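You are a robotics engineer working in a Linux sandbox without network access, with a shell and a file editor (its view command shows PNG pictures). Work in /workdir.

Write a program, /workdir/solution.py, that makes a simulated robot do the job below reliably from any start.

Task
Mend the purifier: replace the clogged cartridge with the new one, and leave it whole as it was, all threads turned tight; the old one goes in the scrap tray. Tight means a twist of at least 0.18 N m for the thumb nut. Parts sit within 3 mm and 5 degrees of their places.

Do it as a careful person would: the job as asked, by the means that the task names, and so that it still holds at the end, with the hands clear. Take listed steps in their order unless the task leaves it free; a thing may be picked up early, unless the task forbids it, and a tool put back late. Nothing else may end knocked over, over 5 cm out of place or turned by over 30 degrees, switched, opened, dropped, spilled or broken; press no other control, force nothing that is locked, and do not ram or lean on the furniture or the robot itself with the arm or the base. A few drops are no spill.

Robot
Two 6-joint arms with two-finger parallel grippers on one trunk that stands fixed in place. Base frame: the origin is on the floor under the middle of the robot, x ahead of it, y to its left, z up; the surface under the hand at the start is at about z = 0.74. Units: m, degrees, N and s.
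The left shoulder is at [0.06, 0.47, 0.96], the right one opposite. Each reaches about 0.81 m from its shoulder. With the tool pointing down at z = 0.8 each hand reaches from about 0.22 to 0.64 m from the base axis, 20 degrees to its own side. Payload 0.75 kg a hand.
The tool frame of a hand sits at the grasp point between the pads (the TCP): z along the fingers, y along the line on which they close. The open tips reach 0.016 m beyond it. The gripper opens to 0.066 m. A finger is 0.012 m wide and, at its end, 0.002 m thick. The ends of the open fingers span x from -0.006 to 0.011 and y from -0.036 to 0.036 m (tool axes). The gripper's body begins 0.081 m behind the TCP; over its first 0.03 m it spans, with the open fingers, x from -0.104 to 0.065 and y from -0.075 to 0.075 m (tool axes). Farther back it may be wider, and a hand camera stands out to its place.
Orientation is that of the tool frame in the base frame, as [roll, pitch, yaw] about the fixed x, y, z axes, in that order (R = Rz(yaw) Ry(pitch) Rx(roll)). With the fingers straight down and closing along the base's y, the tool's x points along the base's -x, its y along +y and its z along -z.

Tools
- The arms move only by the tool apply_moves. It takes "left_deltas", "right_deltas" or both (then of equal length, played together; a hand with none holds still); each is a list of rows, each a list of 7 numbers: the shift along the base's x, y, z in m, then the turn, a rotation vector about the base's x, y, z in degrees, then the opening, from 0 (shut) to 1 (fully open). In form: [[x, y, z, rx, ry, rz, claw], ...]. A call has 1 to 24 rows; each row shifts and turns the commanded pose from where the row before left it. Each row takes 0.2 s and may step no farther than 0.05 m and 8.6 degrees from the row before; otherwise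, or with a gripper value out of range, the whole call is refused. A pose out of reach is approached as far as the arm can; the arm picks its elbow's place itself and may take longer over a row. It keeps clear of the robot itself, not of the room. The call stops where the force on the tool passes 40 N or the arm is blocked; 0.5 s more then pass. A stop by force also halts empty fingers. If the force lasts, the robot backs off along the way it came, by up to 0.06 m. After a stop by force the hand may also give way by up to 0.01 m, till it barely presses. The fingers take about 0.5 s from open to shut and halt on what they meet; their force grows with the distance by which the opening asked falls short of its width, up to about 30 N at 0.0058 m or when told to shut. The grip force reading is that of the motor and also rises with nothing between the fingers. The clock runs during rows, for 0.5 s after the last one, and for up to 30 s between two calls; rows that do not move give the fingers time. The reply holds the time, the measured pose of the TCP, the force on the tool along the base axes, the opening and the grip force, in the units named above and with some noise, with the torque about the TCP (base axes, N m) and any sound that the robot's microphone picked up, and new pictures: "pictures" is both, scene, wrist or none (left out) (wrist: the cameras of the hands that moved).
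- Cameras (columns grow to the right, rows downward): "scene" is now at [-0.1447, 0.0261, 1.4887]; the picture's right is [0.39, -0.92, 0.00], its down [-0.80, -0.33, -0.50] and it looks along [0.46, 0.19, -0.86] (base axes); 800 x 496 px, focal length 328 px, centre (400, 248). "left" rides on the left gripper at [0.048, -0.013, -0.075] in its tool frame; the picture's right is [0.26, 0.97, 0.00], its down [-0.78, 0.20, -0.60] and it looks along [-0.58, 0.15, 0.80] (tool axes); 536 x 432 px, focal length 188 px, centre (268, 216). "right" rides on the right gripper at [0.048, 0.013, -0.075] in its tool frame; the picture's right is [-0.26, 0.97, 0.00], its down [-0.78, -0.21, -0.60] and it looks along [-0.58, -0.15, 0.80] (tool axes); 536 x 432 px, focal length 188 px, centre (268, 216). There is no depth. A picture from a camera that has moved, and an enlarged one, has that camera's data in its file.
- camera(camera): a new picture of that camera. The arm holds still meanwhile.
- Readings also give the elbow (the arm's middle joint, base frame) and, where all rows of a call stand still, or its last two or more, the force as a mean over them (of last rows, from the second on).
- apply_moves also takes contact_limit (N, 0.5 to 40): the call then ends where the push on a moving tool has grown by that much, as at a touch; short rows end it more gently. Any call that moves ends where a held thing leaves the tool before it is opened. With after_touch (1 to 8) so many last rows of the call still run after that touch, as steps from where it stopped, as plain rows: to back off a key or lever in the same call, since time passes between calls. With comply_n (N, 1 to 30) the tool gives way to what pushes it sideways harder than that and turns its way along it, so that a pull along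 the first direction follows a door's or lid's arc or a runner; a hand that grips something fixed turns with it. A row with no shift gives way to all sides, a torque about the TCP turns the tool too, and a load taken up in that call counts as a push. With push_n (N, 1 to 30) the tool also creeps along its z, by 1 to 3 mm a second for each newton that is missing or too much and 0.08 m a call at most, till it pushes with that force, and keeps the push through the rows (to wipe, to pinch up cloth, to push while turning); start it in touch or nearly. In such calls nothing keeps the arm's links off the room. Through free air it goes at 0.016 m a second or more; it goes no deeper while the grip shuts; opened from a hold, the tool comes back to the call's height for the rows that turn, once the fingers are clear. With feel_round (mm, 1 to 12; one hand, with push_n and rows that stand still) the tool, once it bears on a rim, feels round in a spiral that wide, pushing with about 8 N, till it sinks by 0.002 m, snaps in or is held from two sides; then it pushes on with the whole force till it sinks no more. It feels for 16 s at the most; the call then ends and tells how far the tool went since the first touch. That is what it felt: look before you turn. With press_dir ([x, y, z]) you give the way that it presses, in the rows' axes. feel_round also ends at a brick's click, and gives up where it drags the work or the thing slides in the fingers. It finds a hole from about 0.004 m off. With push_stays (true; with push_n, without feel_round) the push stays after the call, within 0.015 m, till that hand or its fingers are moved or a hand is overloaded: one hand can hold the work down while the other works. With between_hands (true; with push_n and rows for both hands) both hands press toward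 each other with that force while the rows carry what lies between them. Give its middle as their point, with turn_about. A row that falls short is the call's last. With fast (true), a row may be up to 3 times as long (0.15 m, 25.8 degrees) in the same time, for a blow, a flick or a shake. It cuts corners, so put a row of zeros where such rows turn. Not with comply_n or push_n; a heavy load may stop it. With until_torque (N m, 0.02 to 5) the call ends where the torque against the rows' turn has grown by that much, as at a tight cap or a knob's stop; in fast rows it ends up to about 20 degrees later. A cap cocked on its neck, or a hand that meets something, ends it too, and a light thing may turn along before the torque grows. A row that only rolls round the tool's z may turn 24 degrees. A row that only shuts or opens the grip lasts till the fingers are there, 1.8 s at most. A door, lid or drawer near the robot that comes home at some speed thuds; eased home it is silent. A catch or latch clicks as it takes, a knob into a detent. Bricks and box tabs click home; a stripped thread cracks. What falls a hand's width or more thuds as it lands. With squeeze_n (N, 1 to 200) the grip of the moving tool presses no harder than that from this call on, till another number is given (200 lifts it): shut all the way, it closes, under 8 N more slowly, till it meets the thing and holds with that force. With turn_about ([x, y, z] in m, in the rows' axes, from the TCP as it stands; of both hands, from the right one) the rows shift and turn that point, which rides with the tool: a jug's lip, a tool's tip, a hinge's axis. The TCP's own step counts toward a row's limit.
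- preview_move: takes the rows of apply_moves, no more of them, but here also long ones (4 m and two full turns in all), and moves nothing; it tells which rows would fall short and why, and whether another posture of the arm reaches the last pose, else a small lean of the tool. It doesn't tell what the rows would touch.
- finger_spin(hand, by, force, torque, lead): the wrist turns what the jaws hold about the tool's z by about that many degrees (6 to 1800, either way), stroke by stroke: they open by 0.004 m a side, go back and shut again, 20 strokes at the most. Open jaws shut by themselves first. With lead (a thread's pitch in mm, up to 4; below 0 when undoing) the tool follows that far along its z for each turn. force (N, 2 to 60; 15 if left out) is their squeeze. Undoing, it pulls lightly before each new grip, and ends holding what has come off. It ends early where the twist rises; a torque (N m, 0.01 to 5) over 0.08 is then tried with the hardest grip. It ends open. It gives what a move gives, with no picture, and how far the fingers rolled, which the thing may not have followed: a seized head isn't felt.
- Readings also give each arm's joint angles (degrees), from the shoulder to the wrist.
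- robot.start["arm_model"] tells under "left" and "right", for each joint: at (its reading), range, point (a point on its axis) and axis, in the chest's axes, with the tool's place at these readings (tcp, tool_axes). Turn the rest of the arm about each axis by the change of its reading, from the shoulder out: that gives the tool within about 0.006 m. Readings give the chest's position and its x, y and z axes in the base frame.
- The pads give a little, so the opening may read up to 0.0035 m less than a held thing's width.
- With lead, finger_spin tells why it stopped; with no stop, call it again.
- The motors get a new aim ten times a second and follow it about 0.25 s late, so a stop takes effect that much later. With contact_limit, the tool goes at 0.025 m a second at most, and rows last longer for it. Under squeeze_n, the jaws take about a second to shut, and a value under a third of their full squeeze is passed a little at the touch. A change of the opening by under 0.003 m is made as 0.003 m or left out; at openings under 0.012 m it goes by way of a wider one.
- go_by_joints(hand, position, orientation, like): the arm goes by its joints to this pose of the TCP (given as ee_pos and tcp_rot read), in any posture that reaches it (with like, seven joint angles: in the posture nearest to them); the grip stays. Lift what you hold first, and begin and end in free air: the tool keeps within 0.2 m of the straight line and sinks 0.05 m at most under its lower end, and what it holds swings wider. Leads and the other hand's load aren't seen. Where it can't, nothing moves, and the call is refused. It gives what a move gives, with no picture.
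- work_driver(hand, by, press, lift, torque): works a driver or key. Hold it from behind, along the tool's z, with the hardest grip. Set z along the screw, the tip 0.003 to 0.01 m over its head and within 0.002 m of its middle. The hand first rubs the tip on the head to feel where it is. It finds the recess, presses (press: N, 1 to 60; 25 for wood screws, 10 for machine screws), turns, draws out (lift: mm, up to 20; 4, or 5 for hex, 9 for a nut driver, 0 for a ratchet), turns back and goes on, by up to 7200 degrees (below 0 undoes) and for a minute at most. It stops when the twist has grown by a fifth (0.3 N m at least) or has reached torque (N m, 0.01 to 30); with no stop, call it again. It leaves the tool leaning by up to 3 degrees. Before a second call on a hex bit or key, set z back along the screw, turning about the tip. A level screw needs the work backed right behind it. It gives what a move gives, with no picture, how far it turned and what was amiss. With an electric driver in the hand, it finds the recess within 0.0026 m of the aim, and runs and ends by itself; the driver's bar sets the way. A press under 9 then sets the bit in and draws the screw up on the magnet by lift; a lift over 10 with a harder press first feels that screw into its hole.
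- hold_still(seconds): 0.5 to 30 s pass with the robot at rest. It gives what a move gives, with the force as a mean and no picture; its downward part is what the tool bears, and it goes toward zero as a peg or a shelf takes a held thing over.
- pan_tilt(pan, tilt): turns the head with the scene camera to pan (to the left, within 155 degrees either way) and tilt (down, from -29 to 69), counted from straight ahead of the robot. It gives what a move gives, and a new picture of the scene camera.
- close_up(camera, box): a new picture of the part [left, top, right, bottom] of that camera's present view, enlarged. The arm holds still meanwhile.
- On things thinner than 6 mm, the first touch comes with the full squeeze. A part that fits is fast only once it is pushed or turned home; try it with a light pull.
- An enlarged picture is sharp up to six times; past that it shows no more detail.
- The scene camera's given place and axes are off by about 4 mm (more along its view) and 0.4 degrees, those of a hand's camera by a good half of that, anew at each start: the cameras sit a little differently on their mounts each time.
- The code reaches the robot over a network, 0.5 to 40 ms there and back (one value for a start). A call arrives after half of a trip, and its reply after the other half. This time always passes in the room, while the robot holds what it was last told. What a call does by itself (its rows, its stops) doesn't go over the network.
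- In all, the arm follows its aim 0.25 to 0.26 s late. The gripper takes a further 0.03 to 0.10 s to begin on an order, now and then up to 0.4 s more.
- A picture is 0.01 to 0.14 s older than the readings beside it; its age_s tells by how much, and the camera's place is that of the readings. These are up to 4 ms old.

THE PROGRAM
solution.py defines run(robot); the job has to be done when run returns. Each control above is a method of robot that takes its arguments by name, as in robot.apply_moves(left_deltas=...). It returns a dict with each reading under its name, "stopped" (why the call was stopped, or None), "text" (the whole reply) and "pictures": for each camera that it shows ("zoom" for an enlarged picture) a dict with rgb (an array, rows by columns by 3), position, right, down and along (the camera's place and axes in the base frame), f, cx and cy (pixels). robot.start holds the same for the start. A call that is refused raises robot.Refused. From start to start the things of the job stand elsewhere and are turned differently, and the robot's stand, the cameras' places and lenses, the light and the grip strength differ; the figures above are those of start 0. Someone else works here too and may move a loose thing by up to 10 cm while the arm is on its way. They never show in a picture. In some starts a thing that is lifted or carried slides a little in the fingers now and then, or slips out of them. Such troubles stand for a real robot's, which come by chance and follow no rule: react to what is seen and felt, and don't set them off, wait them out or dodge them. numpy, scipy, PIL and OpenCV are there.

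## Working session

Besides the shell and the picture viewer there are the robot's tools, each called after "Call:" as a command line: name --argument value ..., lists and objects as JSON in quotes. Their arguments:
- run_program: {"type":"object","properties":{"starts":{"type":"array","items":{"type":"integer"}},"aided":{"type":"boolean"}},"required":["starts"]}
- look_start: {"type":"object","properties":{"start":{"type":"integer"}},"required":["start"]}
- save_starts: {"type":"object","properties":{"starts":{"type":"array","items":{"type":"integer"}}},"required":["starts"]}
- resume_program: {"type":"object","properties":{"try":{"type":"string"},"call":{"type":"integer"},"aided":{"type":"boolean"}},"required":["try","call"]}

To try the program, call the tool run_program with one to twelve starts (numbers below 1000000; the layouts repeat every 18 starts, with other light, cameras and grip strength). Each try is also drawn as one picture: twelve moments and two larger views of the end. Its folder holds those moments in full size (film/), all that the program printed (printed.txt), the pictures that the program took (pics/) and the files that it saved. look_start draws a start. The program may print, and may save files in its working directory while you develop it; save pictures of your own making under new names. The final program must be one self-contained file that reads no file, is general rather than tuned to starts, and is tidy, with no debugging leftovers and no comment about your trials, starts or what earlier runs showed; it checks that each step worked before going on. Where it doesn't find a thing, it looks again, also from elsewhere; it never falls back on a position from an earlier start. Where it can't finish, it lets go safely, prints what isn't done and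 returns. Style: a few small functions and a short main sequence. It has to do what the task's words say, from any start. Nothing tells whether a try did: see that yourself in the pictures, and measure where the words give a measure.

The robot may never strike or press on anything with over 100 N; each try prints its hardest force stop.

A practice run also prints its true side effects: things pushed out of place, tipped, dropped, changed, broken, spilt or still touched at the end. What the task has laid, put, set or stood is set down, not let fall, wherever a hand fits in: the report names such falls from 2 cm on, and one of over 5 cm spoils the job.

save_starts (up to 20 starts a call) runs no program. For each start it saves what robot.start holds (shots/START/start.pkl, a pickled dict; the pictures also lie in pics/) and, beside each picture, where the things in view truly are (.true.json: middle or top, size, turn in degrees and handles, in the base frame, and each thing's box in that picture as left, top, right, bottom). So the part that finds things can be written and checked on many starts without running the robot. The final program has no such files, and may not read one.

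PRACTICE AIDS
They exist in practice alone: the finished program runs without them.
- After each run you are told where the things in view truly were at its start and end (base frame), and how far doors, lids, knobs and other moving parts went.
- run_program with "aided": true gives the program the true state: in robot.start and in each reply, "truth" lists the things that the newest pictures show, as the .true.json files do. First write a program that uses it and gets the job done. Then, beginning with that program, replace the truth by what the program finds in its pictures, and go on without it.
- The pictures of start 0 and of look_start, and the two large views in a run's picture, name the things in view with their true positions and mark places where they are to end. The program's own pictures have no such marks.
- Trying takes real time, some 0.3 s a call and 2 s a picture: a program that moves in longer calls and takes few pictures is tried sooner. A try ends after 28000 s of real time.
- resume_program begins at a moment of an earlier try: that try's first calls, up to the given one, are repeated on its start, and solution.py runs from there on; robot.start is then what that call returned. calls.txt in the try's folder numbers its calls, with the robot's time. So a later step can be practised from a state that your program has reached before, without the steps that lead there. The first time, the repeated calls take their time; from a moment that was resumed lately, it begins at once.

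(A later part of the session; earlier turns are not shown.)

Call:
run_program --starts '[7,1]' --aided true

```text
start 7: the program ran to its end; ended at 269 s after 206 calls; force stops 0; side effects: none; picture: runs/008_start7/film.png
truly, at the start (base frame, m): purifier base middle [0.398, 0.077, 0.811], turned -118.0 degrees; centring ring middle [0.401, 0.084, 0.766], turned -118.0 degrees; centring ring middle [0.401, 0.084, 0.834], turned -118.0 degrees; carbon block middle [0.401, 0.084, 0.849], turned -118.0 degrees; clear housing middle [0.401, 0.084, 0.812], turned -118.0 degrees; housing lid middle [0.401, 0.084, 0.864], turned -118.0 degrees; new cartridge middle [0.453, 0.271, 0.78], turned 61.0 degrees; thumb nut middle [0.401, 0.084, 0.879], turned -118.0 degrees; clogged cartridge middle [0.401, 0.084, 0.8], turned -118.0 degrees; filter scrap top [0.459, -0.314, 0.744], turned -91.0 degrees; scrap tray middle [0.459, -0.314, 0.755], turned -91.0 degrees; leaflet middle [0.646, -0.208, 0.873], turned -92.0 degrees; parts board middle [0.485, 0.251, 0.752], turned -79.0 degrees
truly, at the end (base frame, m): purifier base middle [0.394, 0.084, 0.811], turned -112.0 degrees; centring ring middle [0.396, 0.09, 0.766], turned -112.0 degrees; centring ring middle [0.368, 0.215, 0.766], turned -46.0 degrees; carbon block middle [0.368, 0.215, 0.751], turned -46.0 degrees; clear housing middle [0.275, 0.315, 0.79], turned -90.0 degrees; housing lid middle [0.275, 0.315, 0.842], turned 79.0 degrees; new cartridge middle [0.453, 0.271, 0.78], turned 61.0 degrees; thumb nut middle [0.278, 0.209, 0.747], turned -164.0 degrees; clogged cartridge middle [0.397, 0.091, 0.844], turned -118.0 degrees; filter scrap top [0.459, -0.314, 0.744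], turned -91.0 degrees; parts board middle [0.485, 0.251, 0.752], turned -79.0 degrees; scrap tray middle [0.459, -0.314, 0.755], turned -91.0 degrees; leaflet middle [0.646, -0.208, 0.873], turned -92.0 degrees
workdir visible True /workdir/runs/008_start7
ERR

start 1: the program ran to its end; ended at 111 s after 74 calls; force stops 2, the hardest at 58 N; side effects: none; picture: runs/008_start1/film.png
truly, at the start (base frame, m): purifier base middle [0.352, 0.033, 0.811], turned -126.0 degrees; centring ring middle [0.356, 0.039, 0.766], turned -126.0 degrees; centring ring middle [0.356, 0.039, 0.834], turned -126.0 degrees; carbon block middle [0.356, 0.039, 0.849], turned -126.0 degrees; clear housing middle [0.356, 0.039, 0.812], turned -126.0 degrees; housing lid middle [0.356, 0.039, 0.864], turned -126.0 degrees; new cartridge middle [0.416, 0.297, 0.759], turned 4.0 degrees; thumb nut middle [0.356, 0.039, 0.879], turned -126.0 degrees; clogged cartridge middle [0.356, 0.039, 0.8], turned -126.0 degrees; filter scrap top [0.379, -0.326, 0.744], turned -71.0 degrees; parts board middle [0.407, 0.195, 0.752], turned -91.0 degrees; scrap tray middle [0.379, -0.326, 0.755], turned -71.0 degrees; leaflet middle [0.623, -0.235, 0.873], turned -94.0 degrees
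truly, at the end (base frame, m): purifier base middle [0.352, 0.033, 0.811], turned -126.0 degrees; centring ring middle [0.356, 0.039, 0.766], turned -126.0 degrees; centring ring middle [0.356, 0.039, 0.834], turned -126.0 degrees; carbon block middle [0.356, 0.039, 0.849], turned -126.0 degrees; clear housing middle [0.356, 0.039, 0.812], turned -126.0 degrees; housing lid middle [0.356, 0.039, 0.864], turned -126.0 degrees; new cartridge middle [0.428, 0.282, 0.759], turned 24.0 degrees; thumb nut middle [0.356, 0.039, 0.879], turned -126.0 degrees; clogged cartridge middle [0.356, 0.039, 0.8], turned -126.0 degrees; filter scrap top [0.379, -0.326, 0.744], turned -71.0 degrees; parts board middle [0.407, 0.195, 0.752], turned -91.0 degrees
workdir visible True /workdir/runs/008_start1
```

```bash
cd /workdir; ls runs
```

```text
002_start4
003_start4
004_start16
004_start20
004_start4
004_start9
005_start1
005_start25
006_start7
007_start7
008_start1
008_start7
```

```bash
cd /workdir; ls -la --time-style=full-iso runs/008_start7 runs/008_start1 | grep -v '^total'; cat runs/008_start7/out.txt | cut -c1-260
```

```text
runs/008_start1:
drwxr-xr-x  4 agent agent     4096 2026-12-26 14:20:03.764876212 +0000 .
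drwxr-xr-x 14 agent agent     4096 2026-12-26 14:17:17.856871082 +0000 ..
-rw-r--r--  1 agent agent     1554 1970-01-01 00:00:00.000000000 +0000 calls.txt
drwxr-xr-x  2 agent agent     4096 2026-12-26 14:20:03.736876211 +0000 film
-rw-r--r--  1 agent agent  1241802 1970-01-01 00:00:00.000000000 +0000 film.png
-rw-r--r--  1 agent agent     7333 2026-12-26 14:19:41.544875525 +0000 out.txt
drwxr-xr-x  2 agent agent     4096 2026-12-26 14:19:41.539885025 +0000 pics
-rw-r--r--  1 agent agent       46 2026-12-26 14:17:18.800871111 +0000 printed.txt
-rw-r--r--  1 agent agent    27153 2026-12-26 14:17:17.863487518 +0000 solution.py
-rw-r--r--  1 agent agent 16759777 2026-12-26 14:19:41.556875525 +0000 views.pkl

runs/008_start7:
drwxr-xr-x  4 agent agent     4096 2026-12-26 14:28:40.248892181 +0000 .
drwxr-xr-x 14 agent agent     4096 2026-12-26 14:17:17.856871082 +0000 ..
-rw-r--r--  1 agent agent     4625 1970-01-01 00:00:00.000000000 +0000 calls.txt
drwxr-xr-x  2 agent agent     4096 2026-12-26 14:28:40.228892180 +0000 film
-rw-r--r--  1 agent agent  1303659 1970-01-01 00:00:00.000000000 +0000 film.png
-rw-r--r--  1 agent agent    21834 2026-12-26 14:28:15.436891414 +0000 out.txt
drwxr-xr-x  2 agent agent     4096 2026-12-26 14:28:15.430226981 +0000 pics
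-rw-r--r--  1 agent agent       50 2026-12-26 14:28:15.440891414 +0000 printed.txt
-rw-r--r--  1 agent agent    27153 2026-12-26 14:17:17.607196682 +0000 solution.py
-rw-r--r--  1 agent agent 32538389 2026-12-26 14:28:15.452891414 +0000 views.pkl
   #1  t=2.0 r p=[0.2688, -0.3004, 1.0534] F=[2.5, 2.8, 1.3] Mz=-0.03 j7=39.1 w=0.066 g=0.1     
   #2  t=4.3 l p=[0.3334, 0.1601, 0.976] F=[-0.3, 0.9, 1.3] Mz=-0.01 j7=0.1 w=0.066 g=0.0     
   #3 close_up 
cam 0.8494033244904716 [ 0.0455 -0.0122 -0.0747] [ 0.0485 -0.0125 -0.0749]
   #4  t=5.6 l p=[0.3892, 0.128, 0.9679] F=[-3.2, 4.4, -1.4] Mz=0.02 j7=-2.3 w=0.066 g=0.0     
   #5 close_up 
0.7947464085707961 [0.4047 0.0925 0.7361] [-0.0217 -0.042   0.9989]
   #6  t=7.2 l p=[0.3419, 0.0866, 0.9495] F=[0.2, -0.6, 1.8] Mz=0.02 j7=5.4 w=0.066 g=0.0     
   #7 close_up 
0.7419863485473431 [0.4083 0.0881 0.7394] [-0.0235 -0.0372  0.999 ]
   #8  t=8.6 l p=[0.4019, 0.0862, 0.9183] F=[-4.4, 4.3, -1.7] Mz=0.01 j7=0.5 w=0.066 g=0.0     
   #9 close_up 
0.5301777840923705 [0.4057 0.0906 0.7369] [-0.0073 -0.0275  0.9996]
[0.3989 0.078  0.7409] [-0.0062 -0.4352  0.0684  2.2916 -0.69    3.4507]
   #10  t=9.8 l p=[0.4019, 0.0859, 0.9185] F=[-4.2, 4.2, -1.6] Mz=-0.02 j7=0.5 w=0.04 g=0.1     
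   #11  t=11.7 l p=[0.4032, 0.086, 0.9181] F=[-3.6, 4.8, -1.0] Mz=0.01 j7=-159.9 w=0.04 g=0.0     
   #12  t=12.6 l p=[0.4033, 0.0849, 0.8966] F=[1.9, -1.3, 1.7] Mz=-0.01 j7=-158.9 w=0.04 g=0.0     
   #13  t=13.5 l p=[0.4031, 0.085, 0.888] F=[4.6, -4.8, 1.1] Mz=0.02 j7=-158.3 w=0.04 g=0.3     
at [-0.     -0.      0.1505] [-0.018   0.012  -0.9998]
   #14 close_up 
[([0.401, 0.084, 0.879], -118.0, 0)]
   #15  t=14.5 l p=[0.4025, 0.0837, 0.8881] F=[4.6, -6.3, 1.2] Mz=0.04 j7=-158.4 w=0.0269 g=32.9     
   #16  t=15.6 l p=[0.4025, 0.0836, 0.8881] F=[5.2, -6.2, 1.0] Mz=-0.04 j7=-149.0 w=0.0269 g=32.4     
   #17  t=16.7 l p=[0.4024, 0.0835, 0.8882] F=[2.0, -2.2, -0.5] Mz=-0.04 j7=-138.7 w=0.0269 g=32.8     
   #18  t=17.8 l p=[0.4023, 0.0834, 0.8884] F=[1.8, -3.1, -0.4] Mz=-0.03 j7=-128.5 w=0.0269 g=32.9     
   #19  t=18.9 l p=[0.4023, 0.0833, 0.8885] F=[1.1, -3.1, 0.0] Mz=-0.04 j7=-118.2 w=0.0269 g=33.6     
   #20  t=22.0 l p=[0.4032, 0.0829, 0.8905] F=[5.9, -7.0, 2.8] Mz=-0.01 j7=158.7 w=0.0262 g=33.0     
turns 0.8888888888888888 [ 0.0001 -0.0021  0.1532] [-0.0254 -0.0018 -0.9997]
   #21  t=22.9 l p=[0.4028, 0.0838, 0.8903] F=[2.1, -0.7, -0.2] Mz=0.01 j7=159.3 w=0.0403 g=0.1     
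   #22  t=26.3 l p=[0.405, 0.0854, 0.8882] F=[6.3, -6.3, 1.2] Mz=0.02 j7=-158.8 w=0.0403 g=0.0     
   #23  t=27.2 l p=[0.4048, 0.0854, 0.8881] F=[5.0, -6.6, 2.0] Mz=-0.01 j7=-158.9 w=0.0403 g=0.0     
   #24  t=28.1 l p=[0.4038, 0.0857, 0.888] F=[5.4, -6.0, -0.4] Mz=-0.02 j7=-158.8 w=0.0403 g=0.1     
   #25  t=29.0 l p=[0.4022, 0.0841, 0.8881] F=[5.4, -5.7, 0.2] Mz=-0.01 j7=-158.7 w=0.0403 g=0.1     
at [-0.0009 -0.0009  0.1506] [-0.0029  0.0024 -1.    ]
   #26  t=29.9 l p=[0.402, 0.084, 0.8883] F=[6.6, -7.1, 0.1] Mz=0.01 j7=-158.7 w=0.0267 g=32.5     
   #27  t=33.4 l p=[0.4024, 0.0884, 0.8913] F=[-1.1, 2.4, 0.1] Mz=-0.05 j7=158.5 w=0.0262 g=33.2     
turns 1.7777777777777777 [-0.0006  0.0034  0.1539] [-0.0301 -0.0037 -0.9995]
   #28  t=34.3 l p=[0.4011, 0.0854, 0.8912] F=[1.7, -2.5, 0.1] Mz=0.0 j7=159.3 w=0.0403 g=0.0     
   #29  t=37.6 l p=[0.3998, 0.0831, 0.8882] F=[5.4, -5.2, -0.9] Mz=0.01 j7=-158.6 w=0.0403 g=0.0     
   #30  t=38.6 l p=[0.4025, 0.0836, 0.8906] F=[1.8, -0.5, -1.8] Mz=0.0 j7=-159.0 w=0.0403 g=0.1     
   #31  t=39.5 l p=[0.403, 0.0842, 0.8928] F=[1.0, -0.7, -1.4] Mz=-0.02 j7=-159.0 w=0.0403 g=0.1     
   #32  t=40.4 l p=[0.4018, 0.0862, 0.8903] F=[0.2, 0.2, 0.9] Mz=-0.04 j7=-158.6 w=0.0403 g=0.0     
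at [-0.0013  0.0013  0.1528] [ 0.0001  0.0047 -1.    ]
   #33 close_up 
[([0.399, 0.088, 0.882], 156.0, 0)]
   #34  t=41.4 l p=[0.4029, 0.0878, 0.8899] F=[0.3, -0.7, 2.3] Mz=-0.06 j7=-158.6 w=0.0269 g=32.6     
   #35  t=44.7 l p=[0.4017, 0.0867, 0.8894] F=[2.2, -2.3, 7.2] Mz=0.0 j7=158.5 w=0.0269 g=32.5     
turns 2.6666666666666665 [-0.0013  0.0016  0.152 ] [-0.0359  0.0017 -0.9994]
   #36  t=45.6 l p=[0.4022, 0.0867, 0.8884] F=[4.0, -5.2, 5.2] Mz=0.02 j7=159.0 w=0.0398 g=0.0     
   #37  t=48.9 l p=[0.406, 0.0873, 0.888] F=[5.1, -3.7, 4.9] Mz=-0.01 j7=-158.5 w=0.0398 g=0.0     
   #38  t=49.8 l p=[0.4039, 0.084, 0.8911] F=[-0.4, -0.2, -2.3] Mz=-0.01 j7=-158.7 w=0.0398 g=0.0     
   #39  t=50.7 l p=[0.4028, 0.0851, 0.8915] F=[3.0, -3.9, -0.7] Mz=-0.04 j7=-158.3 w=0.0398 g=0.0     
at [-0.0003  0.0002  0.154 ] [-0.0009  0.0032 -1.    ]
   #40  t=51.6 l p=[0.4038, 0.087, 0.8917] F=[3.6, -5.0, -0.1] Mz=0.02 j7=-158.4 w=0.026 g=33.5     
   #41  t=55.0 l p=[0.4022, 0.0862, 0.8933] F=[3.4, -3.2, 2.0] Mz=-0.03 j7=158.9 w=0.0262 g=32.6     
turns 3.5555555555555554 [-0.0009  0.0012  0.1559] [-0.0294 -0.0015 -0.9996]
   #42  t=55.9 l p=[0.4024, 0.0853, 0.8924] F=[4.9, -5.4, -0.2] Mz=-0.01 j7=159.4 w=0.0403 g=0.0     
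   #43  t=59.2 l p=[0.4006, 0.0848, 0.8921] F=[2.3, -3.1, -0.7] Mz=-0.06 j7=-158.8 w=0.0403 g=0.1     
   #44  t=60.1 l p=[0.4029, 0.0841, 0.894] F=[0.6, -0.9, -2.7] Mz=-0.01 j7=-159.1 w=0.0403 g=0.0     
   #45  t=61.0 l p=[0.4033, 0.0841, 0.8942] F=[0.8, 1.0, -0.3] Mz=-0.01 j7=-159.2 w=0.0403 g=0.1     
   #46  t=61.9 l p=[0.4021, 0.0867, 0.8921] F=[1.6, -2.0, 0.6] Mz=0.0 j7=-158.8 w=0.0403 g=0.1     
at [-0.001   0.0018  0.1546] [-0.0021  0.0039 -1.    ]
   #47 close_up 
[([0.399, 0.089, 0.884], 70.0, 0)]
   #48  t=62.9 l p=[0.403, 0.088, 0.8917] F=[-1.2, 0.5, -0.5] Mz=0.04 j7=-158.8 w=0.0265 g=33.0     
   #49  t=66.2 l p=[0.4017, 0.0864, 0.8914] F=[2.7, -2.2, 6.7] Mz=-0.02 j7=158.5 w=0.0262 g=32.9     
turns 4.444444444444445 [-0.0013  0.0013  0.1541] [-0.0352  0.     -0.9994]
   #50  t=67.1 l p=[0.4025, 0.0869, 0.8899] F=[2.3, -2.6, 0.7] Mz=0.02 j7=159.1 w=0.0403 g=0.0     
   #51  t=70.4 l p=[0.4038, 0.0871, 0.8881] F=[6.3, -5.8, 3.1] Mz=0.04 j7=-158.7 w=0.0403 g=0.1     
   #52  t=71.3 l p=[0.4031, 0.0855, 0.8932] F=[3.9, -3.4, -1.5] Mz=-0.04 j7=-158.9 w=0.0403 g=0.0     
at [-0.      0.0005  0.1557] [-0.0046 -0.0008 -1.    ]
   #53  t=72.2 l p=[0.4051, 0.087, 0.8932] F=[4.6, -4.9, 0.0] Mz=-0.04 j7=-158.8 w=0.0258 g=33.0     
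   #54  t=75.5 l p=[0.4017, 0.0828, 0.8951] F=[4.0, -5.6, 0.1] Mz=-0.01 j7=159.0 w=0.0251 g=32.7     
turns 5.333333333333334 [-0.0014 -0.0022  0.1578] [-0.0252 -0.0129 -0.9996]
   #55  t=76.5 l p=[0.4021, 0.0831, 0.8953] F=[2.5, -2.8, -0.9] Mz=0.02 j7=159.3 w=0.04 g=0.1     
   #56  t=79.8 l p=[0.4033, 0.0835, 0.8942] F=[1.0, -2.1, -0.9] Mz=0.0 j7=-158.8 w=0.04 g=0.1     
   #57  t=80.7 l p=[0.4028, 0.0839, 0.8961] F=[4.5, -6.2, -0.4] Mz=-0.02 j7=-159.0 w=0.04 g=0.1     
   #58  t=81.6 l p=[0.4021, 0.0855, 0.8957] F=[-1.6, 1.7, 0.1] Mz=0.0 j7=-158.9 w=0.04 g=0.0     
   #59  t=82.5 l p=[0.4047, 0.0838, 0.8982] F=[-3.2, 3.6, 0.0] Mz=0.02 j7=-158.9 w=0.04 g=0.0     
at [ 0.0015 -0.0011  0.1607] [ 0.0078 -0.0036 -1.    ]
   #60 close_up 
[([0.397, 0.088, 0.886], -46.0, 0)]
   #61  t=83.5 l p=[0.4073, 0.0843, 0.8985] F=[0.2, 1.0, -0.5] Mz=0.03 j7=-158.9 w=0.0232 g=32.7     
   #62  t=85.9 l p=[0.4157, 0.0956, 0.9077] F=[-1.8, 3.7, -1.3] Mz=0.0 j7=0.2 w=0.0 g=26.2  stopped in row 8 (left hand): the held thing left the tool; the commanded pose is now the measured one   
turns 6.222222222222223 [0.0126 0.0105 0.1699] [-0.0123  0.051  -0.9986]
   #63  t=87.0 l p=[0.4142, 0.0982, 0.9064] F=[3.4, -2.7, -0.7] Mz=-0.04 j7=-1.0 w=0.0 g=25.7     
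pull -0.0010645766533633472
   #64 close_up 
[([0.417, 0.08, 0.891], 5.0, 8)]
   #65  t=88.0 l p=[0.4152, 0.0981, 0.9062] F=[2.7, -0.2, 3.9] Mz=0.01 j7=-1.0 w=0.0 g=25.6     
   #66  t=88.9 l p=[0.4186, 0.1008, 0.9083] F=[1.2, 1.1, 4.3] Mz=-0.13 j7=-1.7 w=0.0396 g=0.1     
   #67  t=90.8 l p=[0.4129, 0.0949, 0.9135] F=[-5.6, 5.2, -0.7] Mz=0.03 j7=-159.1 w=0.04 g=0.0     
   #68  t=91.7 l p=[0.4018, 0.0815, 0.9058] F=[2.0, -1.1, 1.5] Mz=-0.03 j7=-157.6 w=0.04 g=0.0     
   #69  t=92.6 l p=[0.4021, 0.085, 0.8912] F=[4.5, -4.1, 0.9] Mz=0.02 j7=-157.6 w=0.04 g=0.1     
   #70  t=93.5 l p=[0.4031, 0.0857, 0.8881] F=[4.9, -6.3, -0.7] Mz=0.01 j7=-157.4 w=0.04 g=0.1     
at [-0.      0.0007  0.1505] [-0.0165  0.0205 -0.9997]
   #71  t=94.5 l p=[0.4038, 0.0876, 0.8884] F=[6.0, -5.9, -0.6] Mz=-0.04 j7=-157.4 w=0.0253 g=33.3     
   #72  t=97.8 l p=[0.4022, 0.0851, 0.8889] F=[4.8, -6.3, -0.5] Mz=-0.01 j7=159.4 w=0.0251 g=32.5     
turns 7.1111111111111125 [-0.0009  0.      0.1515] [-0.0369  0.0125 -0.9992]
   #73  t=98.9 l p=[0.4024, 0.0849, 0.8921] F=[5.9, -6.9, -0.4] Mz=-0.02 j7=159.5 w=0.0251 g=33.2     
pull 0.003242986075432497
   #74 close_up 
[([0.4, 0.088, 0.891], -35.0, 3)]
   #75  t=99.8 l p=[0.4016, 0.0848, 0.8889] F=[5.0, -5.3, 0.0] Mz=0.01 j7=159.5 w=0.0251 g=32.9     
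   #76  t=100.8 l p=[0.4016, 0.0848, 0.889] F=[1.3, -0.9, -0.9] Mz=0.0 j7=159.5 w=0.04 g=0.2     
   #77  t=104.2 l p=[0.4014, 0.0847, 0.8881] F=[4.3, -5.5, 1.7] Mz=0.03 j7=-158.8 w=0.04 g=0.6     
   #78  t=105.1 l p=[0.4033, 0.0845, 0.8953] F=[0.2, 0.2, -2.7] Mz=0.02 j7=-159.0 w=0.04 g=0.0     
   #79  t=106.0 l p=[0.4024, 0.0855, 0.8957] F=[1.2, -1.4, -1.4] Mz=-0.01 j7=-158.9 w=0.04 g=0.1     
   #80  t=106.9 l p=[0.404, 0.084, 0.8991] F=[-1.5, 1.2, -2.6] Mz=0.02 j7=-158.8 w=0.04 g=0.1     
at [ 0.0008 -0.0009  0.1616] [ 0.0015 -0.0042 -1.    ]
   #81 close_up 
[([0.399, 0.088, 0.887], -35.0, 0)]
   #82  t=107.8 l p=[0.407, 0.0857, 0.9001] F=[1.7, -1.2, 0.7] Mz=0.02 j7=-158.9 w=0.0242 g=33.2     
   #83  t=111.3 l p=[0.4077, 0.0837, 0.9016] F=[5.3, -5.7, 2.0] Mz=0.02 j7=159.1 w=0.0239 g=33.1     
turns 8.000000000000002 [ 0.0046 -0.0013  0.1643] [-0.0124 -0.0176 -0.9998]
   #84  t=112.4 l p=[0.408, 0.0832, 0.9119] F=[-1.5, 1.1, -2.4] Mz=0.02 j7=159.2 w=0.0239 g=32.6     
pull 0.010289151331344004
   #85 close_up 
[([0.403, 0.09, 0.899], -67.0, 3)]
   #86  t=113.9 l p=[0.4091, 0.0825, 0.9392] F=[0.1, -0.1, -3.5] Mz=0.01 j7=159.2 w=0.0239 g=33.3     
   #87 close_up 
   #88  t=119.2 l p=[0.4087, 0.0836, 0.9491] F=[-4.7, 5.5, -1.8] Mz=0.0 j7=10.0 w=0.0239 g=33.2     
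   #89  t=120.3 l p=[0.41, 0.083, 0.9471] F=[-1.5, 2.8, -1.3] Mz=-0.01 j7=-2.5 w=0.0239 g=32.8     
   #90 close_up 
held 0.3224841011358927 [ 0.0004 -0.0031 -0.0173] [-0.019   0.0015  0.9998]
   #91  t=123.3 l p=[0.2734, 0.208, 0.956] F=[3.5, -3.8, 0.9] Mz=0.01 j7=65.6 w=0.0239 g=33.1     
   #92  t=125.2 l p=[0.269, 0.2081, 0.7761] F=[0.7, -1.8, 0.8] Mz=0.0 j7=66.4 w=0.0237 g=33.1     
   #93  t=126.1 l p=[0.2712, 0.2062, 0.7736] F=[-1.6, 3.0, 0.4] Mz=-0.01 j7=65.5 w=0.0237 g=32.6     
   #94  t=127.7 l p=[0.2711, 0.2051, 0.7597] F=[-7.9, 8.3, 22.0] Mz=-0.04 j7=65.6 w=0.0237 g=32.6     
down [-0.0004 -0.0003  0.022 ]
   #95  t=128.6 l p=[0.2713, 0.2051, 0.7557] F=[-4.7, 6.3, 8.6] Mz=-0.07 j7=65.6 w=0.0439 g=0.0     
open [-0.0001 -0.0003  0.018 ]
   #96  t=130.5 l p=[0.2721, 0.2052, 0.8059] F=[0.2, 0.6, -3.3] Mz=-0.03 j7=65.4 w=0.0446 g=0.1     
   #97 close_up 
   #98  t=132.0 l p=[0.2759, 0.2046, 0.9383] F=[0.4, 0.4, -2.5] Mz=0.0 j7=65.8 w=0.0446 g=0.0     
   #99  t=132.9 l p=[0.2765, 0.2049, 0.9395] F=[1.4, -1.3, -1.3] Mz=-0.01 j7=65.9 w=0.0658 g=0.1     
   #100  t=135.8 l p=[0.3901, 0.0985, 0.9235] F=[-4.7, 4.9, -0.4] Mz=0.01 j7=-2.6 w=0.0658 g=0.2     
   #101 close_up 
   #102  t=136.8 l p=[0.4031, 0.0858, 0.8992] F=[-3.9, 5.4, -0.3] Mz=-0.01 j7=-2.8 w=0.0658 g=0.1     
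   #103  t=137.7 l p=[0.4034, 0.0841, 0.8993] F=[0.0, 1.4, -2.0] Mz=-0.01 j7=-2.3 w=0.0658 g=0.1     
   #104  t=138.6 l p=[0.4022, 0.0851, 0.8978] F=[3.9, -4.6, -0.7] Mz=-0.02 j7=-2.3 w=0.0658 g=0.1     
   #105  t=139.5 l p=[0.403, 0.0848, 0.901] F=[0.1, -0.3, -2.5] Mz=0.03 j7=-2.4 w=0.0658 g=0.1     
   #106  t=141.7 l p=[0.4021, 0.0858, 0.8662] F=[1.5, -0.3, 1.6] Mz=0.03 j7=-2.3 w=0.0658 g=0.1     
at [-0.0008  0.0008  0.1287]
   #107 close_up 
   #108  t=143.1 l p=[0.4023, 0.0859, 0.866] F=[1.5, -2.1, 9.9] Mz=0.01 j7=-2.3 w=0.0568 g=32.9     
   #109  t=145.4 l p=[0.4043, 0.0847, 0.9226] F=[0.0, 0.0, -4.3] Mz=-0.04 j7=-2.4 w=0.0568 g=32.8     
up [ 0.001  -0.0002  0.1851]
   #110  t=147.9 l p=[0.4054, 0.0831, 0.994] F=[-3.7, 5.3, -4.8] Mz=-0.02 j7=-2.4 w=0.0568 g=32.9     
up [ 0.0018 -0.0015  0.2565]
   #111 close_up 
[([0.396, 0.081, 0.811], -111.0, 0)]
   #112 close_up 
held 0.7926360902707072 [-0.0028  0.0019 -0.1045] [ 0.0029 -0.0008  1.    ]
   #113  t=150.9 l p=[0.2828, 0.317, 1.0013] F=[3.5, -2.5, -0.7] Mz=0.0 j7=50.4 w=0.0568 g=33.2     
   #114  t=152.7 l p=[0.2791, 0.3171, 0.8575] F=[0.0, 0.1, 1.7] Mz=-0.02 j7=50.8 w=0.0568 g=33.0     
   #115  t=153.6 l p=[0.281, 0.3169, 0.8561] F=[-3.6, 0.7, -0.8] Mz=0.02 j7=49.8 w=0.0568 g=32.9     
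   #116  t=155.1 l p=[0.2812, 0.3157, 0.8438] F=[-5.9, 3.9, 26.2] Mz=0.04 j7=49.6 w=0.0568 g=32.9     
down [ 0.0001 -0.0004  0.1055]
   #117  t=155.8 l p=[0.2801, 0.3164, 0.8376] F=[0.3, -0.8, 3.1] Mz=0.0 j7=49.6 w=0.066 g=0.1     
open [-0.0009  0.0003  0.0993]
   #118  t=157.7 l p=[0.2835, 0.3154, 0.8918] F=[0.5, -0.4, -3.6] Mz=0.01 j7=49.7 w=0.066 g=0.1     
   #119 close_up 
   #120  t=158.9 l p=[0.2827, 0.3175, 0.9383] F=[-0.5, 0.7, -3.4] Mz=0.02 j7=49.7 w=0.066 g=0.0     
   #121  t=159.8 l p=[0.2826, 0.3176, 0.9387] F=[0.3, -0.4, -2.7] Mz=-0.02 j7=49.7 w=0.0541 g=0.0     
   #122  t=162.7 l p=[0.3902, 0.0999, 0.9223] F=[-4.2, 4.3, -0.9] Mz=-0.01 j7=-2.5 w=0.0541 g=0.1     
   #123 close_up 
   #124  t=163.6 l p=[0.4028, 0.0863, 0.8927] F=[-4.4, 5.0, -0.4] Mz=-0.01 j7=-2.4 w=0.0541 g=0.1     
   #125  t=164.5 l p=[0.4037, 0.085, 0.8941] F=[-0.6, 1.1, -2.3] Mz=-0.03 j7=-2.4 w=0.0541 g=0.1     
   #126  t=166.7 l p=[0.4019, 0.0853, 0.8554] F=[-0.1, -0.1, 0.9] Mz=0.02 j7=-2.4 w=0.0541 g=0.1     
at [-0.0009  0.0003  0.1179]
   #127 close_up 
   #128  t=168.1 l p=[0.4018, 0.0852, 0.8548] F=[1.7, -0.6, 7.5] Mz=-0.02 j7=-2.4 w=0.0389 g=33.2     
   #129  t=169.6 l p=[0.4031, 0.0854, 0.8795] F=[0.5, 0.5, -2.8] Mz=0.01 j7=-2.4 w=0.0389 g=33.1     
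up [0.0001 0.0004 0.142 ]
   #130  t=171.3 l p=[0.4041, 0.0839, 0.9137] F=[0.4, 0.0, -3.5] Mz=-0.01 j7=-2.6 w=0.0389 g=33.4     
up [ 0.0008 -0.001   0.1762]
   #131 close_up 
[([0.396, 0.081, 0.811], -111.0, 0)]
   #132 close_up 
held 0.6017581715228832 [-0.0025  0.0021 -0.0195] [-0.0014 -0.0117  0.9999]
   #133  t=174.3 l p=[0.372, 0.2156, 0.9213] F=[4.3, -2.8, -0.7] Mz=0.05 j7=55.1 w=0.0389 g=33.2     
   #134  t=176.1 l p=[0.3683, 0.2178, 0.7765] F=[0.7, -0.4, 2.2] Mz=-0.03 j7=54.9 w=0.0389 g=32.8     
   #135  t=177.0 l p=[0.3701, 0.2162, 0.7738] F=[-3.2, 2.1, 0.9] Mz=-0.03 j7=54.3 w=0.0389 g=32.2     
   #136  t=178.5 l p=[0.3715, 0.2153, 0.7569] F=[-2.6, 1.8, 3.1] Mz=0.0 j7=54.2 w=0.0389 g=32.4     
down [ 0.0006 -0.0009  0.0196]
   #137  t=179.4 l p=[0.372, 0.2149, 0.7565] F=[-2.1, 0.7, 1.6] Mz=0.02 j7=54.2 w=0.0538 g=0.2     
open [ 0.0012 -0.0013  0.0192]
   #138  t=181.3 l p=[0.3723, 0.2165, 0.8072] F=[0.2, -0.6, -3.1] Mz=-0.06 j7=53.4 w=0.0538 g=0.0     
   #139 close_up 
   #140  t=182.8 l p=[0.3753, 0.2166, 0.9359] F=[0.7, 0.3, -3.0] Mz=-0.01 j7=53.6 w=0.0538 g=0.0     
   #141  t=184.1 l p=[0.3752, 0.2165, 0.9364] F=[0.2, 0.6, -3.4] Mz=-0.03 j7=53.6 w=0.0499 g=0.1     
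   #142  t=187.0 l p=[0.3915, 0.1, 0.9264] F=[-4.2, 4.8, -1.1] Mz=0.01 j7=-2.8 w=0.0499 g=0.0     
   #143 close_up 
   #144  t=188.1 l p=[0.4031, 0.0851, 0.8845] F=[-2.5, 1.8, 0.1] Mz=0.0 j7=-2.8 w=0.0499 g=0.1     
   #145  t=190.2 l p=[0.4015, 0.0863, 0.8452] F=[1.2, -0.7, 2.0] Mz=0.0 j7=-2.7 w=0.0499 g=0.0     
at [-0.0012  0.0013  0.1078]
   #146 close_up 
   #147  t=191.2 l p=[0.4029, 0.0872, 0.8453] F=[1.5, -2.5, 9.4] Mz=0.01 j7=-2.4 w=0.0334 g=32.9     
   #148  t=192.9 l p=[0.4006, 0.0879, 0.8673] F=[-1.8, 3.3, -4.8] Mz=-0.01 j7=-2.1 w=0.0329 g=33.1     
up [-0.0024  0.0029  0.1297]
   #149  t=194.8 l p=[0.406, 0.0831, 0.9113] F=[0.2, -1.2, -3.1] Mz=0.04 j7=-2.2 w=0.0329 g=32.9     
up [ 0.0028 -0.0018  0.1738]
   #150 close_up 
[([0.394, 0.084, 0.811], -112.0, 0)]
   #151 close_up 
held 0.6167513358742895 [-0.0018  0.0015 -0.0182] [-0.0032 -0.003   1.    ]
   #152  t=197.8 l p=[0.3736, 0.216, 0.9195] F=[3.2, -2.0, -1.1] Mz=0.0 j7=55.2 w=0.0329 g=33.0     
   #153  t=199.3 l p=[0.3686, 0.2173, 0.7972] F=[0.1, -1.0, 1.4] Mz=-0.04 j7=54.8 w=0.0329 g=33.0     
   #154  t=200.2 l p=[0.3717, 0.2166, 0.7938] F=[-3.8, 2.5, 1.5] Mz=0.0 j7=53.8 w=0.0329 g=33.0     
   #155  t=201.7 l p=[0.3706, 0.217, 0.7775] F=[-0.5, 1.5, 7.9] Mz=-0.01 j7=53.8 w=0.0327 g=33.1     
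down [-0.0005  0.0006  0.0182]
   #156  t=202.6 l p=[0.3713, 0.2153, 0.777] F=[-0.1, -0.8, 5.1] Mz=0.0 j7=54.0 w=0.0499 g=0.4     
open [ 0.0002 -0.001   0.0177]
   #157  t=204.6 l p=[0.3712, 0.2163, 0.8263] F=[-0.4, 0.5, -2.4] Mz=-0.05 j7=53.8 w=0.0497 g=0.0     
   #158 close_up 
   #159  t=206.1 l p=[0.3754, 0.2157, 0.96] F=[-0.4, -0.1, -3.3] Mz=-0.04 j7=53.4 w=0.0497 g=0.1     
   #160  t=206.8 l p=[0.3754, 0.2158, 0.9605] F=[0.0, -0.7, -2.4] Mz=0.01 j7=53.4 w=0.0536 g=0.1     
   #161  t=209.7 l p=[0.3918, 0.1001, 0.9252] F=[-3.9, 5.0, -0.8] Mz=0.0 j7=-2.7 w=0.0536 g=0.0     
   #162 close_up 
   #163  t=210.8 l p=[0.4028, 0.0851, 0.8615] F=[-3.4, 5.3, 1.0] Mz=-0.01 j7=-2.6 w=0.0536 g=0.0     
   #164  t=213.0 l p=[0.4014, 0.0861, 0.8227] F=[0.5, -1.0, 1.1] Mz=-0.02 j7=-2.5 w=0.0536 g=0.2     
at [-0.0011  0.0011  0.0853]
   #165 close_up 
   #166  t=214.4 l p=[0.4016, 0.0863, 0.8224] F=[1.5, -1.8, 8.6] Mz=0.02 j7=-2.4 w=0.038 g=33.2     
   #167  t=216.7 l p=[0.4027, 0.0854, 0.8774] F=[0.2, 0.8, -3.2] Mz=-0.04 j7=-2.5 w=0.038 g=33.1     
up [-0.0003  0.0004  0.1399]
   #168  t=219.2 l p=[0.4056, 0.0826, 0.9457] F=[0.9, 0.4, -3.2] Mz=0.02 j7=-2.6 w=0.038 g=32.6     
up [ 0.0021 -0.0022  0.2082]
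   #169 close_up 
[([0.394, 0.084, 0.811], -112.0, 0)]
   #170 close_up 
held 0.3648511825270261 [-0.0026  0.0025 -0.0555] [-0.0034 -0.0104  0.9999]
   #171  t=222.2 l p=[0.3811, 0.3206, 0.9558] F=[5.0, -2.7, -1.0] Mz=-0.01 j7=40.9 w=0.038 g=32.9     
   #172  t=223.9 l p=[0.377, 0.3224, 0.8123] F=[1.4, -0.3, 1.2] Mz=-0.01 j7=40.4 w=0.038 g=32.7     
   #173  t=224.9 l p=[0.38, 0.3214, 0.8089] F=[-2.7, 1.7, 0.7] Mz=-0.01 j7=40.0 w=0.038 g=32.8     
   #174  t=226.4 l p=[0.3786, 0.321, 0.7929] F=[-1.3, 1.1, 10.2] Mz=0.0 j7=39.5 w=0.038 g=32.8     
down [-0.0009 -0.0001  0.0553]
   #175  t=227.3 l p=[0.3782, 0.3213, 0.7909] F=[0.8, -1.1, 2.1] Mz=0.02 j7=39.5 w=0.0538 g=0.1     
open [-0.0013  0.0003  0.0533]
   #176  t=229.2 l p=[0.3807, 0.3216, 0.8429] F=[0.1, -0.4, -2.8] Mz=0.0 j7=39.3 w=0.0538 g=0.1     
   #177 close_up 
   #178  t=230.6 l p=[0.3826, 0.3227, 0.9382] F=[-0.6, 0.0, -3.9] Mz=-0.01 j7=39.6 w=0.0538 g=0.0     
   #179  t=233.5 l p=[0.3906, 0.099, 0.9243] F=[-3.8, 3.6, -0.1] Mz=0.01 j7=-2.7 w=0.0538 g=0.0     
   #180 close_up 
   #181 close_up 
   #182  t=234.2 l p=[0.3908, 0.0991, 0.9244] F=[-3.1, 2.4, -1.1] Mz=0.04 j7=-2.7 w=0.0538 g=0.0     
   #183  t=237.1 l p=[0.3823, 0.3225, 0.9398] F=[4.7, -2.0, -0.6] Mz=-0.01 j7=40.1 w=0.0538 g=0.1     
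   #184  t=238.7 l p=[0.378, 0.3221, 0.8344] F=[1.1, -0.6, 1.8] Mz=-0.01 j7=40.0 w=0.0538 g=0.0     
   #185 close_up 
found 0.4884644797771154 [-0.0082 -0.001   0.0014]
   #186  t=239.6 l p=[0.3702, 0.3211, 0.8147] F=[0.9, -0.5, 1.0] Mz=-0.05 j7=40.7 w=0.0538 g=0.1     
   #187  t=240.5 l p=[0.3715, 0.3193, 0.8148] F=[-3.1, 1.8, 1.3] Mz=0.01 j7=39.9 w=0.0538 g=0.1     
   #188  t=241.4 l p=[0.3714, 0.3206, 0.8142] F=[0.8, -0.9, 2.1] Mz=0.02 j7=40.0 w=0.0538 g=0.1     
   #189  t=243.0 l p=[0.3705, 0.3207, 0.7944] F=[0.7, -0.4, 2.1] Mz=0.03 j7=40.3 w=0.0538 g=0.0     
at [-0.0009  0.0007  0.0553]
   #190  t=243.9 l p=[0.3706, 0.3207, 0.7942] F=[0.6, -1.6, 7.3] Mz=0.06 j7=40.3 w=0.038 g=33.0     
   #191  t=245.6 l p=[0.3837, 0.3212, 0.9527] F=[0.4, 0.1, -3.2] Mz=-0.02 j7=39.5 w=0.038 g=33.4     
   #192  t=248.5 l p=[0.4037, 0.0849, 0.9441] F=[-4.1, 5.6, -1.5] Mz=0.01 j7=-2.8 w=0.038 g=33.0     
   #193 close_up 
held 0.6344849692472478 [-0.0002 -0.0023 -0.0549] [0.0003 0.0251 0.9997]
   #194 close_up 
base 0.6903842841155745 [-0.005   0.0059 -0.0001]
   #195  t=249.5 l p=[0.4046, 0.0865, 0.9364] F=[4.3, -6.9, 3.4] Mz=0.0 j7=-2.8 w=0.038 g=33.0     
   #196  t=250.4 l p=[0.4045, 0.0872, 0.9361] F=[5.6, -5.7, 0.1] Mz=0.0 j7=-2.8 w=0.038 g=32.9     
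   #197  t=251.4 l p=[0.4039, 0.0883, 0.9363] F=[5.9, -5.6, -0.4] Mz=-0.02 j7=-2.8 w=0.038 g=32.9     
   #198  t=252.3 l p=[0.4043, 0.0883, 0.9394] F=[2.4, -2.9, -1.8] Mz=-0.01 j7=-2.3 w=0.038 g=33.1     
   #199  t=253.2 l p=[0.4043, 0.088, 0.9398] F=[0.7, -0.2, -1.6] Mz=0.02 j7=-2.4 w=0.038 g=32.8     
over [0.0007 0.0008 0.1473]
   #200  t=254.7 l p=[0.4051, 0.0857, 0.9354] F=[3.3, -4.5, 12.9] Mz=0.04 j7=-2.3 w=0.038 g=33.6     
in [ 0.0015 -0.0015  0.1429] 0.13399999999999998
   #201 close_up 
   #202  t=264.1 l p=[0.3984, 0.0907, 0.8806] F=[-2.4, 2.5, 0.2] Mz=0.01 j7=-2.6 w=0.0375 g=33.4 {'push_n': 6, 'feel_round': 4} stopped in row 3 (left hand): it sank and bears again, or is held from two sides; the commanded pose is now the measured one  [('the
felt [-0.0048  0.0035  0.0881]
   #203  t=266.1 l p=[0.3974, 0.0918, 0.8675] F=[-2.1, 2.9, -1.3] Mz=0.0 j7=-2.5 w=0.0373 g=33.0 {'contact_limit': 15} stopped in row 5 (left hand): the force on the tool changed by as much as was asked; the commanded pose now lies on the row's line, as far al
seat [-0.0057  0.0045  0.075 ] 0.03
   #204  t=267.1 l p=[0.396, 0.0936, 0.8675] F=[-3.3, 3.4, -0.2] Mz=0.0 j7=-2.5 w=0.0543 g=0.0     
   #205  t=269.2 l p=[0.4041, 0.0845, 0.9252] F=[-0.8, 1.0, -1.1] Mz=-0.03 j7=-2.5 w=0.0543 g=0.0     
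   #206 close_up 
Traceback (most recent call last):
  File "solution.py", line 401, in run
    try: go(robot)
         ~~^^^^^^^
  File "solution.py", line 469, in go
    fetch(spots[3],CART,.055,.054); thread(CART,.055,.030,.054)
                                    ~~~~~~^^^^^^^^^^^^^^^^^^^^^
  File "solution.py", line 468, in thread
    a.grip(wide); a.move(c+UP*.19,R,step=.01); look(); say(robot.truth and [(t['name'],t['centre'],t.get('tilt')) for t in robot.truth])
                                                                                       ~^^^^^^^^^^
KeyError: 'centre'
```

```bash
cd /workdir; cat runs/008_start1/out.txt | cut -c1-330
```

```text
   #1  t=2.1 r p=[0.2686, -0.2996, 1.0548] F=[3.2, 1.7, 1.7] Mz=0.04 j7=39.1 w=0.066 g=0.1     
   #2  t=4.7 l p=[0.2996, 0.1239, 0.9778] F=[0.0, 0.6, 1.2] Mz=0.0 j7=-1.1 w=0.066 g=0.2     
   #3 close_up 
cam 0.8387023285135067 [ 0.0474 -0.0129 -0.0773] [ 0.0484 -0.0113 -0.075 ]
   #4  t=6.0 l p=[0.3499, 0.0829, 0.9688] F=[-3.2, 4.3, -1.1] Mz=0.03 j7=-3.4 w=0.066 g=0.2     
   #5 close_up 
0.7869693980869872 [0.3553 0.0262 0.7391] [-0.0026  0.032   0.9995]
   #6  t=7.5 l p=[0.298, 0.0509, 0.9474] F=[-1.7, 2.9, 0.6] Mz=-0.04 j7=4.2 w=0.066 g=0.1     
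   #7 close_up 
0.7823981745926173 [0.352  0.0292 0.7371] [0.0027 0.0338 0.9994]
   #8  t=8.9 l p=[0.3594, 0.0402, 0.9201] F=[-3.3, 5.2, -0.8] Mz=-0.01 j7=-0.3 w=0.066 g=0.1     
   #9 close_up 
0.7735947781866296 [0.3524 0.0272 0.7377] [-0.0024  0.0347  0.9994]
[0.3522 0.0405 0.7393] [-0.0011 -0.0846 -0.2378 -1.132   1.9038 -2.5236]
   #10 close_up 
cam 0.8674315286968638 [ 0.0478  0.0145 -0.0783] [ 0.0482  0.0134 -0.0754]
   #11  t=13.7 l p=[0.418, 0.2885, 0.9489] F=[4.4, -2.4, -0.3] Mz=0.0 j7=-147.6 w=0.066 g=0.1     
   #12 close_up 
   #13  t=15.2 l p=[0.4145, 0.294, 0.8203] F=[0.5, -0.9, 0.6] Mz=0.02 j7=-147.9 w=0.066 g=0.1     
   #14 close_up 
lying 0.3806203552474733 [0.3978 0.3054 0.7605] [-0.9983 -0.0589 -0.0027] [0.416 0.297 0.759]
   #15  t=16.2 l p=[0.4141, 0.2939, 0.819] F=[1.4, -0.1, 2.0] Mz=0.01 j7=-148.1 w=0.0561 g=0.0     
   #16  t=17.3 l p=[0.3836, 0.3018, 0.7923] F=[3.6, -1.2, -1.9] Mz=-0.01 j7=-146.4 w=0.0561 g=0.1     
   #17  t=18.2 l p=[0.385, 0.3002, 0.7914] F=[0.7, 0.6, 1.5] Mz=0.03 j7=-146.3 w=0.0561 g=0.1     
   #18  t=20.2 l p=[0.386, 0.2987, 0.7618] F=[-2.2, 0.2, 1.4] Mz=0.02 j7=-146.3 w=0.0561 g=0.1     
   #19  t=21.3 l p=[0.3861, 0.2987, 0.761] F=[-2.6, 1.0, 1.2] Mz=-0.02 j7=-146.3 w=0.0 g=26.1     
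   #20  t=23.2 l p=[0.3866, 0.2966, 0.9595] F=[0.1, -0.3, -2.8] Mz=-0.02 j7=-146.2 w=0.0 g=25.9     
   #21 close_up 
   #22  t=28.8 l p=[0.3465, 0.1361, 0.9892] F=[-1.7, 2.2, -0.8] Mz=-0.02 j7=24.1 w=0.0 g=26.4     
   #23  t=33.2 l p=[0.314, 0.0081, 1.0129] F=[-4.4, 7.6, -3.1] Mz=-0.01 j7=153.2 w=0.0 g=25.6     
   #24  t=34.1 l p=[0.311, 0.0089, 1.0105] F=[3.8, -5.9, 0.7] Mz=-0.02 j7=153.6 w=0.0 g=25.3     
   #25  t=35.1 l p=[0.3107, 0.0088, 1.0138] F=[3.6, -6.5, 1.7] Mz=-0.01 j7=153.5 w=0.0 g=25.5     
   #26  t=36.0 l p=[0.3093, 0.009, 1.0164] F=[0.0, 0.9, -1.5] Mz=0.0 j7=153.7 w=0.0 g=25.9     
   #27  t=36.9 r p=[0.2672, -0.3017, 1.0549] F=[1.6, 2.1, 0.5] Mz=-0.02 j7=39.1 w=0.0601 g=0.0     
   #28  t=41.8 r p=[0.3076, -0.1414, 1.018] F=[3.0, 1.1, -2.6] Mz=0.13 j7=37.1 w=0.0601 g=0.1     
   #29 close_up 
   #30  t=42.9 r p=[0.3091, -0.0746, 1.023] F=[-1.9, -2.3, 0.9] Mz=0.13 j7=35.5 w=0.0601 g=0.0     
   #31 close_up 
offer 0.2338531075991154 [0.2762 0.0628 1.0205] [-0.057  -0.997   0.0524]
   #32  t=44.5 r p=[0.3313, 0.0081, 1.019] F=[-0.9, -27.3, 2.8] Mz=-0.61 j7=31.7 w=0.0601 g=1.1     
   #33  t=45.7 r p=[0.3338, 0.0102, 1.0189] F=[2.1, -0.2, -0.6] Mz=-0.08 j7=32.0 w=0.0601 g=0.4  stopped in row 3 (right hand): the arm was blocked (hand on the other arm); the commanded pose is now the measured one   
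   #34  t=46.8 r p=[0.2703, 0.0394, 1.0175] F=[-0.5, -1.7, 0.1] Mz=-0.06 j7=32.1 w=0.0601 g=0.1     
   #35  t=47.7 r p=[0.2771, 0.0376, 1.02] F=[-0.2, 1.8, -3.0] Mz=-0.04 j7=31.5 w=0.0601 g=0.0     
   #36 close_up 
offer 0.3849075827327597 [0.2789 0.0564 1.0169] [-0.0999 -0.9758  0.1943]
   #37  t=49.4 r p=[0.2802, 0.0607, 1.0167] F=[-1.5, -3.1, 0.6] Mz=0.09 j7=32.1 w=0.0601 g=0.0     
at [ 0.0013  0.0043 -0.0002]
   #38 close_up 
   #39  t=50.5 r p=[0.2801, 0.0614, 1.0171] F=[-0.9, -0.4, 0.6] Mz=-0.02 j7=32.1 w=0.0 g=22.7     
   #40  t=51.6 l p=[0.3503, 0.043, 1.0155] F=[0.6, -1.0, -0.3] Mz=0.02 j7=152.6 w=0.0595 g=0.1     
   #41  t=54.0 l p=[0.3905, 0.0745, 1.0676] F=[0.8, -0.5, -0.8] Mz=-0.04 j7=149.7 w=0.0595 g=0.1     
   #42 close_up 
   #43  t=58.1 l p=[0.3235, 0.2083, 1.0538] F=[3.1, -2.8, 1.0] Mz=-0.03 j7=47.6 w=0.0595 g=0.0     
   #44  t=59.4 r p=[0.3113, -0.0267, 1.0195] F=[3.0, 3.1, -3.2] Mz=-0.13 j7=36.1 w=0.0 g=22.2     
   #45  t=60.3 r p=[0.3111, -0.0253, 1.0222] F=[-2.1, -1.4, 0.7] Mz=-0.07 j7=35.4 w=0.0 g=22.4     
   #46  t=61.2 r p=[0.3087, -0.0255, 1.0189] F=[0.8, 0.6, 0.3] Mz=0.08 j7=35.0 w=0.0 g=22.4     
   #47  t=62.1 r p=[0.3092, -0.0243, 1.0197] F=[-2.3, -3.7, 1.7] Mz=-0.04 j7=35.5 w=0.0 g=23.1     
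   #48  t=63.0 r p=[0.3093, -0.0243, 1.0199] F=[-2.5, -1.4, 0.8] Mz=-0.05 j7=35.5 w=0.0 g=22.6     
   #49  t=63.7 l p=[0.3232, 0.2087, 1.0539] F=[2.4, -2.8, 0.9] Mz=-0.03 j7=47.6 w=0.0595 g=0.1     
   #50  t=69.0 l p=[0.3204, 0.1475, 1.0177] F=[3.1, -1.5, -1.9] Mz=-0.05 j7=-49.1 w=0.0595 g=0.0     
   #51 close_up 
   #52  t=70.4 l p=[0.316, 0.0774, 1.0193] F=[-2.0, 2.1, 0.9] Mz=-0.01 j7=-51.7 w=0.0595 g=0.0     
   #53 close_up 
offer 0.47265787899862627 [ 0.3194 -0.0679  1.0201] [ 0.0359  0.9986 -0.0381]
   #54  t=72.0 l p=[0.327, -0.0418, 1.0135] F=[-2.8, 3.7, 1.3] Mz=-0.09 j7=-49.5 w=0.0595 g=0.0     
   #55  t=72.9 l p=[0.3264, -0.0405, 1.0127] F=[-0.3, -0.8, 1.4] Mz=0.03 j7=-49.7 w=0.0595 g=0.0     
   #56  t=73.8 l p=[0.3263, -0.042, 1.015] F=[-2.4, 2.2, 1.4] Mz=0.1 j7=-49.5 w=0.0595 g=0.0     
   #57 close_up 
offer 0.3422190065100899 [ 0.3293 -0.0744  1.0203] [ 0.0681  0.9974 -0.022 ]
   #58  t=75.9 l p=[0.3355, -0.0784, 1.0137] F=[-2.8, 3.2, 0.7] Mz=-0.05 j7=-47.2 w=0.0595 g=0.0     
at [ 0.     -0.0046 -0.0008]
   #59 close_up 
   #60  t=81.4 l p=[0.336, -0.0787, 1.0137] F=[-1.0, 2.7, -0.2] Mz=-0.13 j7=-47.1 w=0.0477 g=32.5     
   #61  t=83.5 r p=[0.3022, -0.0203, 1.0186] F=[-3.6, -1.6, -0.4] Mz=-0.33 j7=35.9 w=0.0592 g=0.1     
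   #62  t=85.5 r p=[0.2506, -0.05, 1.0209] F=[-1.9, 32.2, -2.4] Mz=1.27 j7=36.7 w=0.0601 g=1.0     
   #63 close_up 
   #64  t=86.1 r p=[0.2501, -0.05, 1.0207] F=[-1.2, 0.1, -0.3] Mz=-0.04 j7=36.5 w=0.0601 g=0.3  stopped in row 1 (right hand): the arm was blocked (hand on the other arm); the commanded pose is now the measured one   
   #65  t=87.5 l p=[0.2779, -0.0693, 1.0221] F=[-0.3, 5.3, -0.4] Mz=-0.19 j7=-40.4 w=0.0499 g=4.8  stopped in row 5 (left hand): the force on the tool passed its limit at 45 N  [('stops so far', '3, the hardest at 45 N')] 
   #66 close_up 
   #67  t=88.7 l p=[0.2729, -0.0247, 1.008] F=[1.1, 3.5, -0.4] Mz=-0.19 j7=-28.8 w=0.0502 g=0.1  stopped in row 4 (left hand): the force on the tool passed its limit at 58 N  [('stops so far', '4, the hardest at 58 N')] 
   #68  t=94.1 l p=[0.2818, 0.0444, 0.9563] F=[3.9, -4.0, -1.7] Mz=0.04 j7=-16.9 w=0.0 g=26.1    [('stops so far', '4, the hardest at 58 N')] 
   #69  t=99.4 l p=[0.317, 0.1395, 0.8943] F=[0.2, -1.2, 1.1] Mz=-0.05 j7=-9.1 w=0.0 g=26.2    [('stops so far', '4, the hardest at 58 N')] 
   #70  t=104.7 l p=[0.3532, 0.2323, 0.8341] F=[0.6, -0.2, 0.9] Mz=-0.01 j7=-4.8 w=0.0 g=25.8    [('stops so far', '4, the hardest at 58 N')] 
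   #71  t=107.8 l p=[0.3709, 0.2797, 0.8029] F=[-0.2, 0.4, 1.5] Mz=0.0 j7=-2.8 w=0.0 g=25.9    [('stops so far', '4, the hardest at 58 N')] 
   #72  t=108.9 l p=[0.3717, 0.2804, 0.802] F=[1.1, -1.5, 1.7] Mz=-0.04 j7=-2.7 w=0.0605 g=0.0    [('stops so far', '4, the hardest at 58 N')] 
   #73  t=111.0 l p=[0.3743, 0.2781, 0.8726] F=[0.5, -0.9, -3.2] Mz=-0.02 j7=-0.9 w=0.0605 g=0.0    [('stops so far', '4, the hardest at 58 N')] 
   #74 close_up 
```

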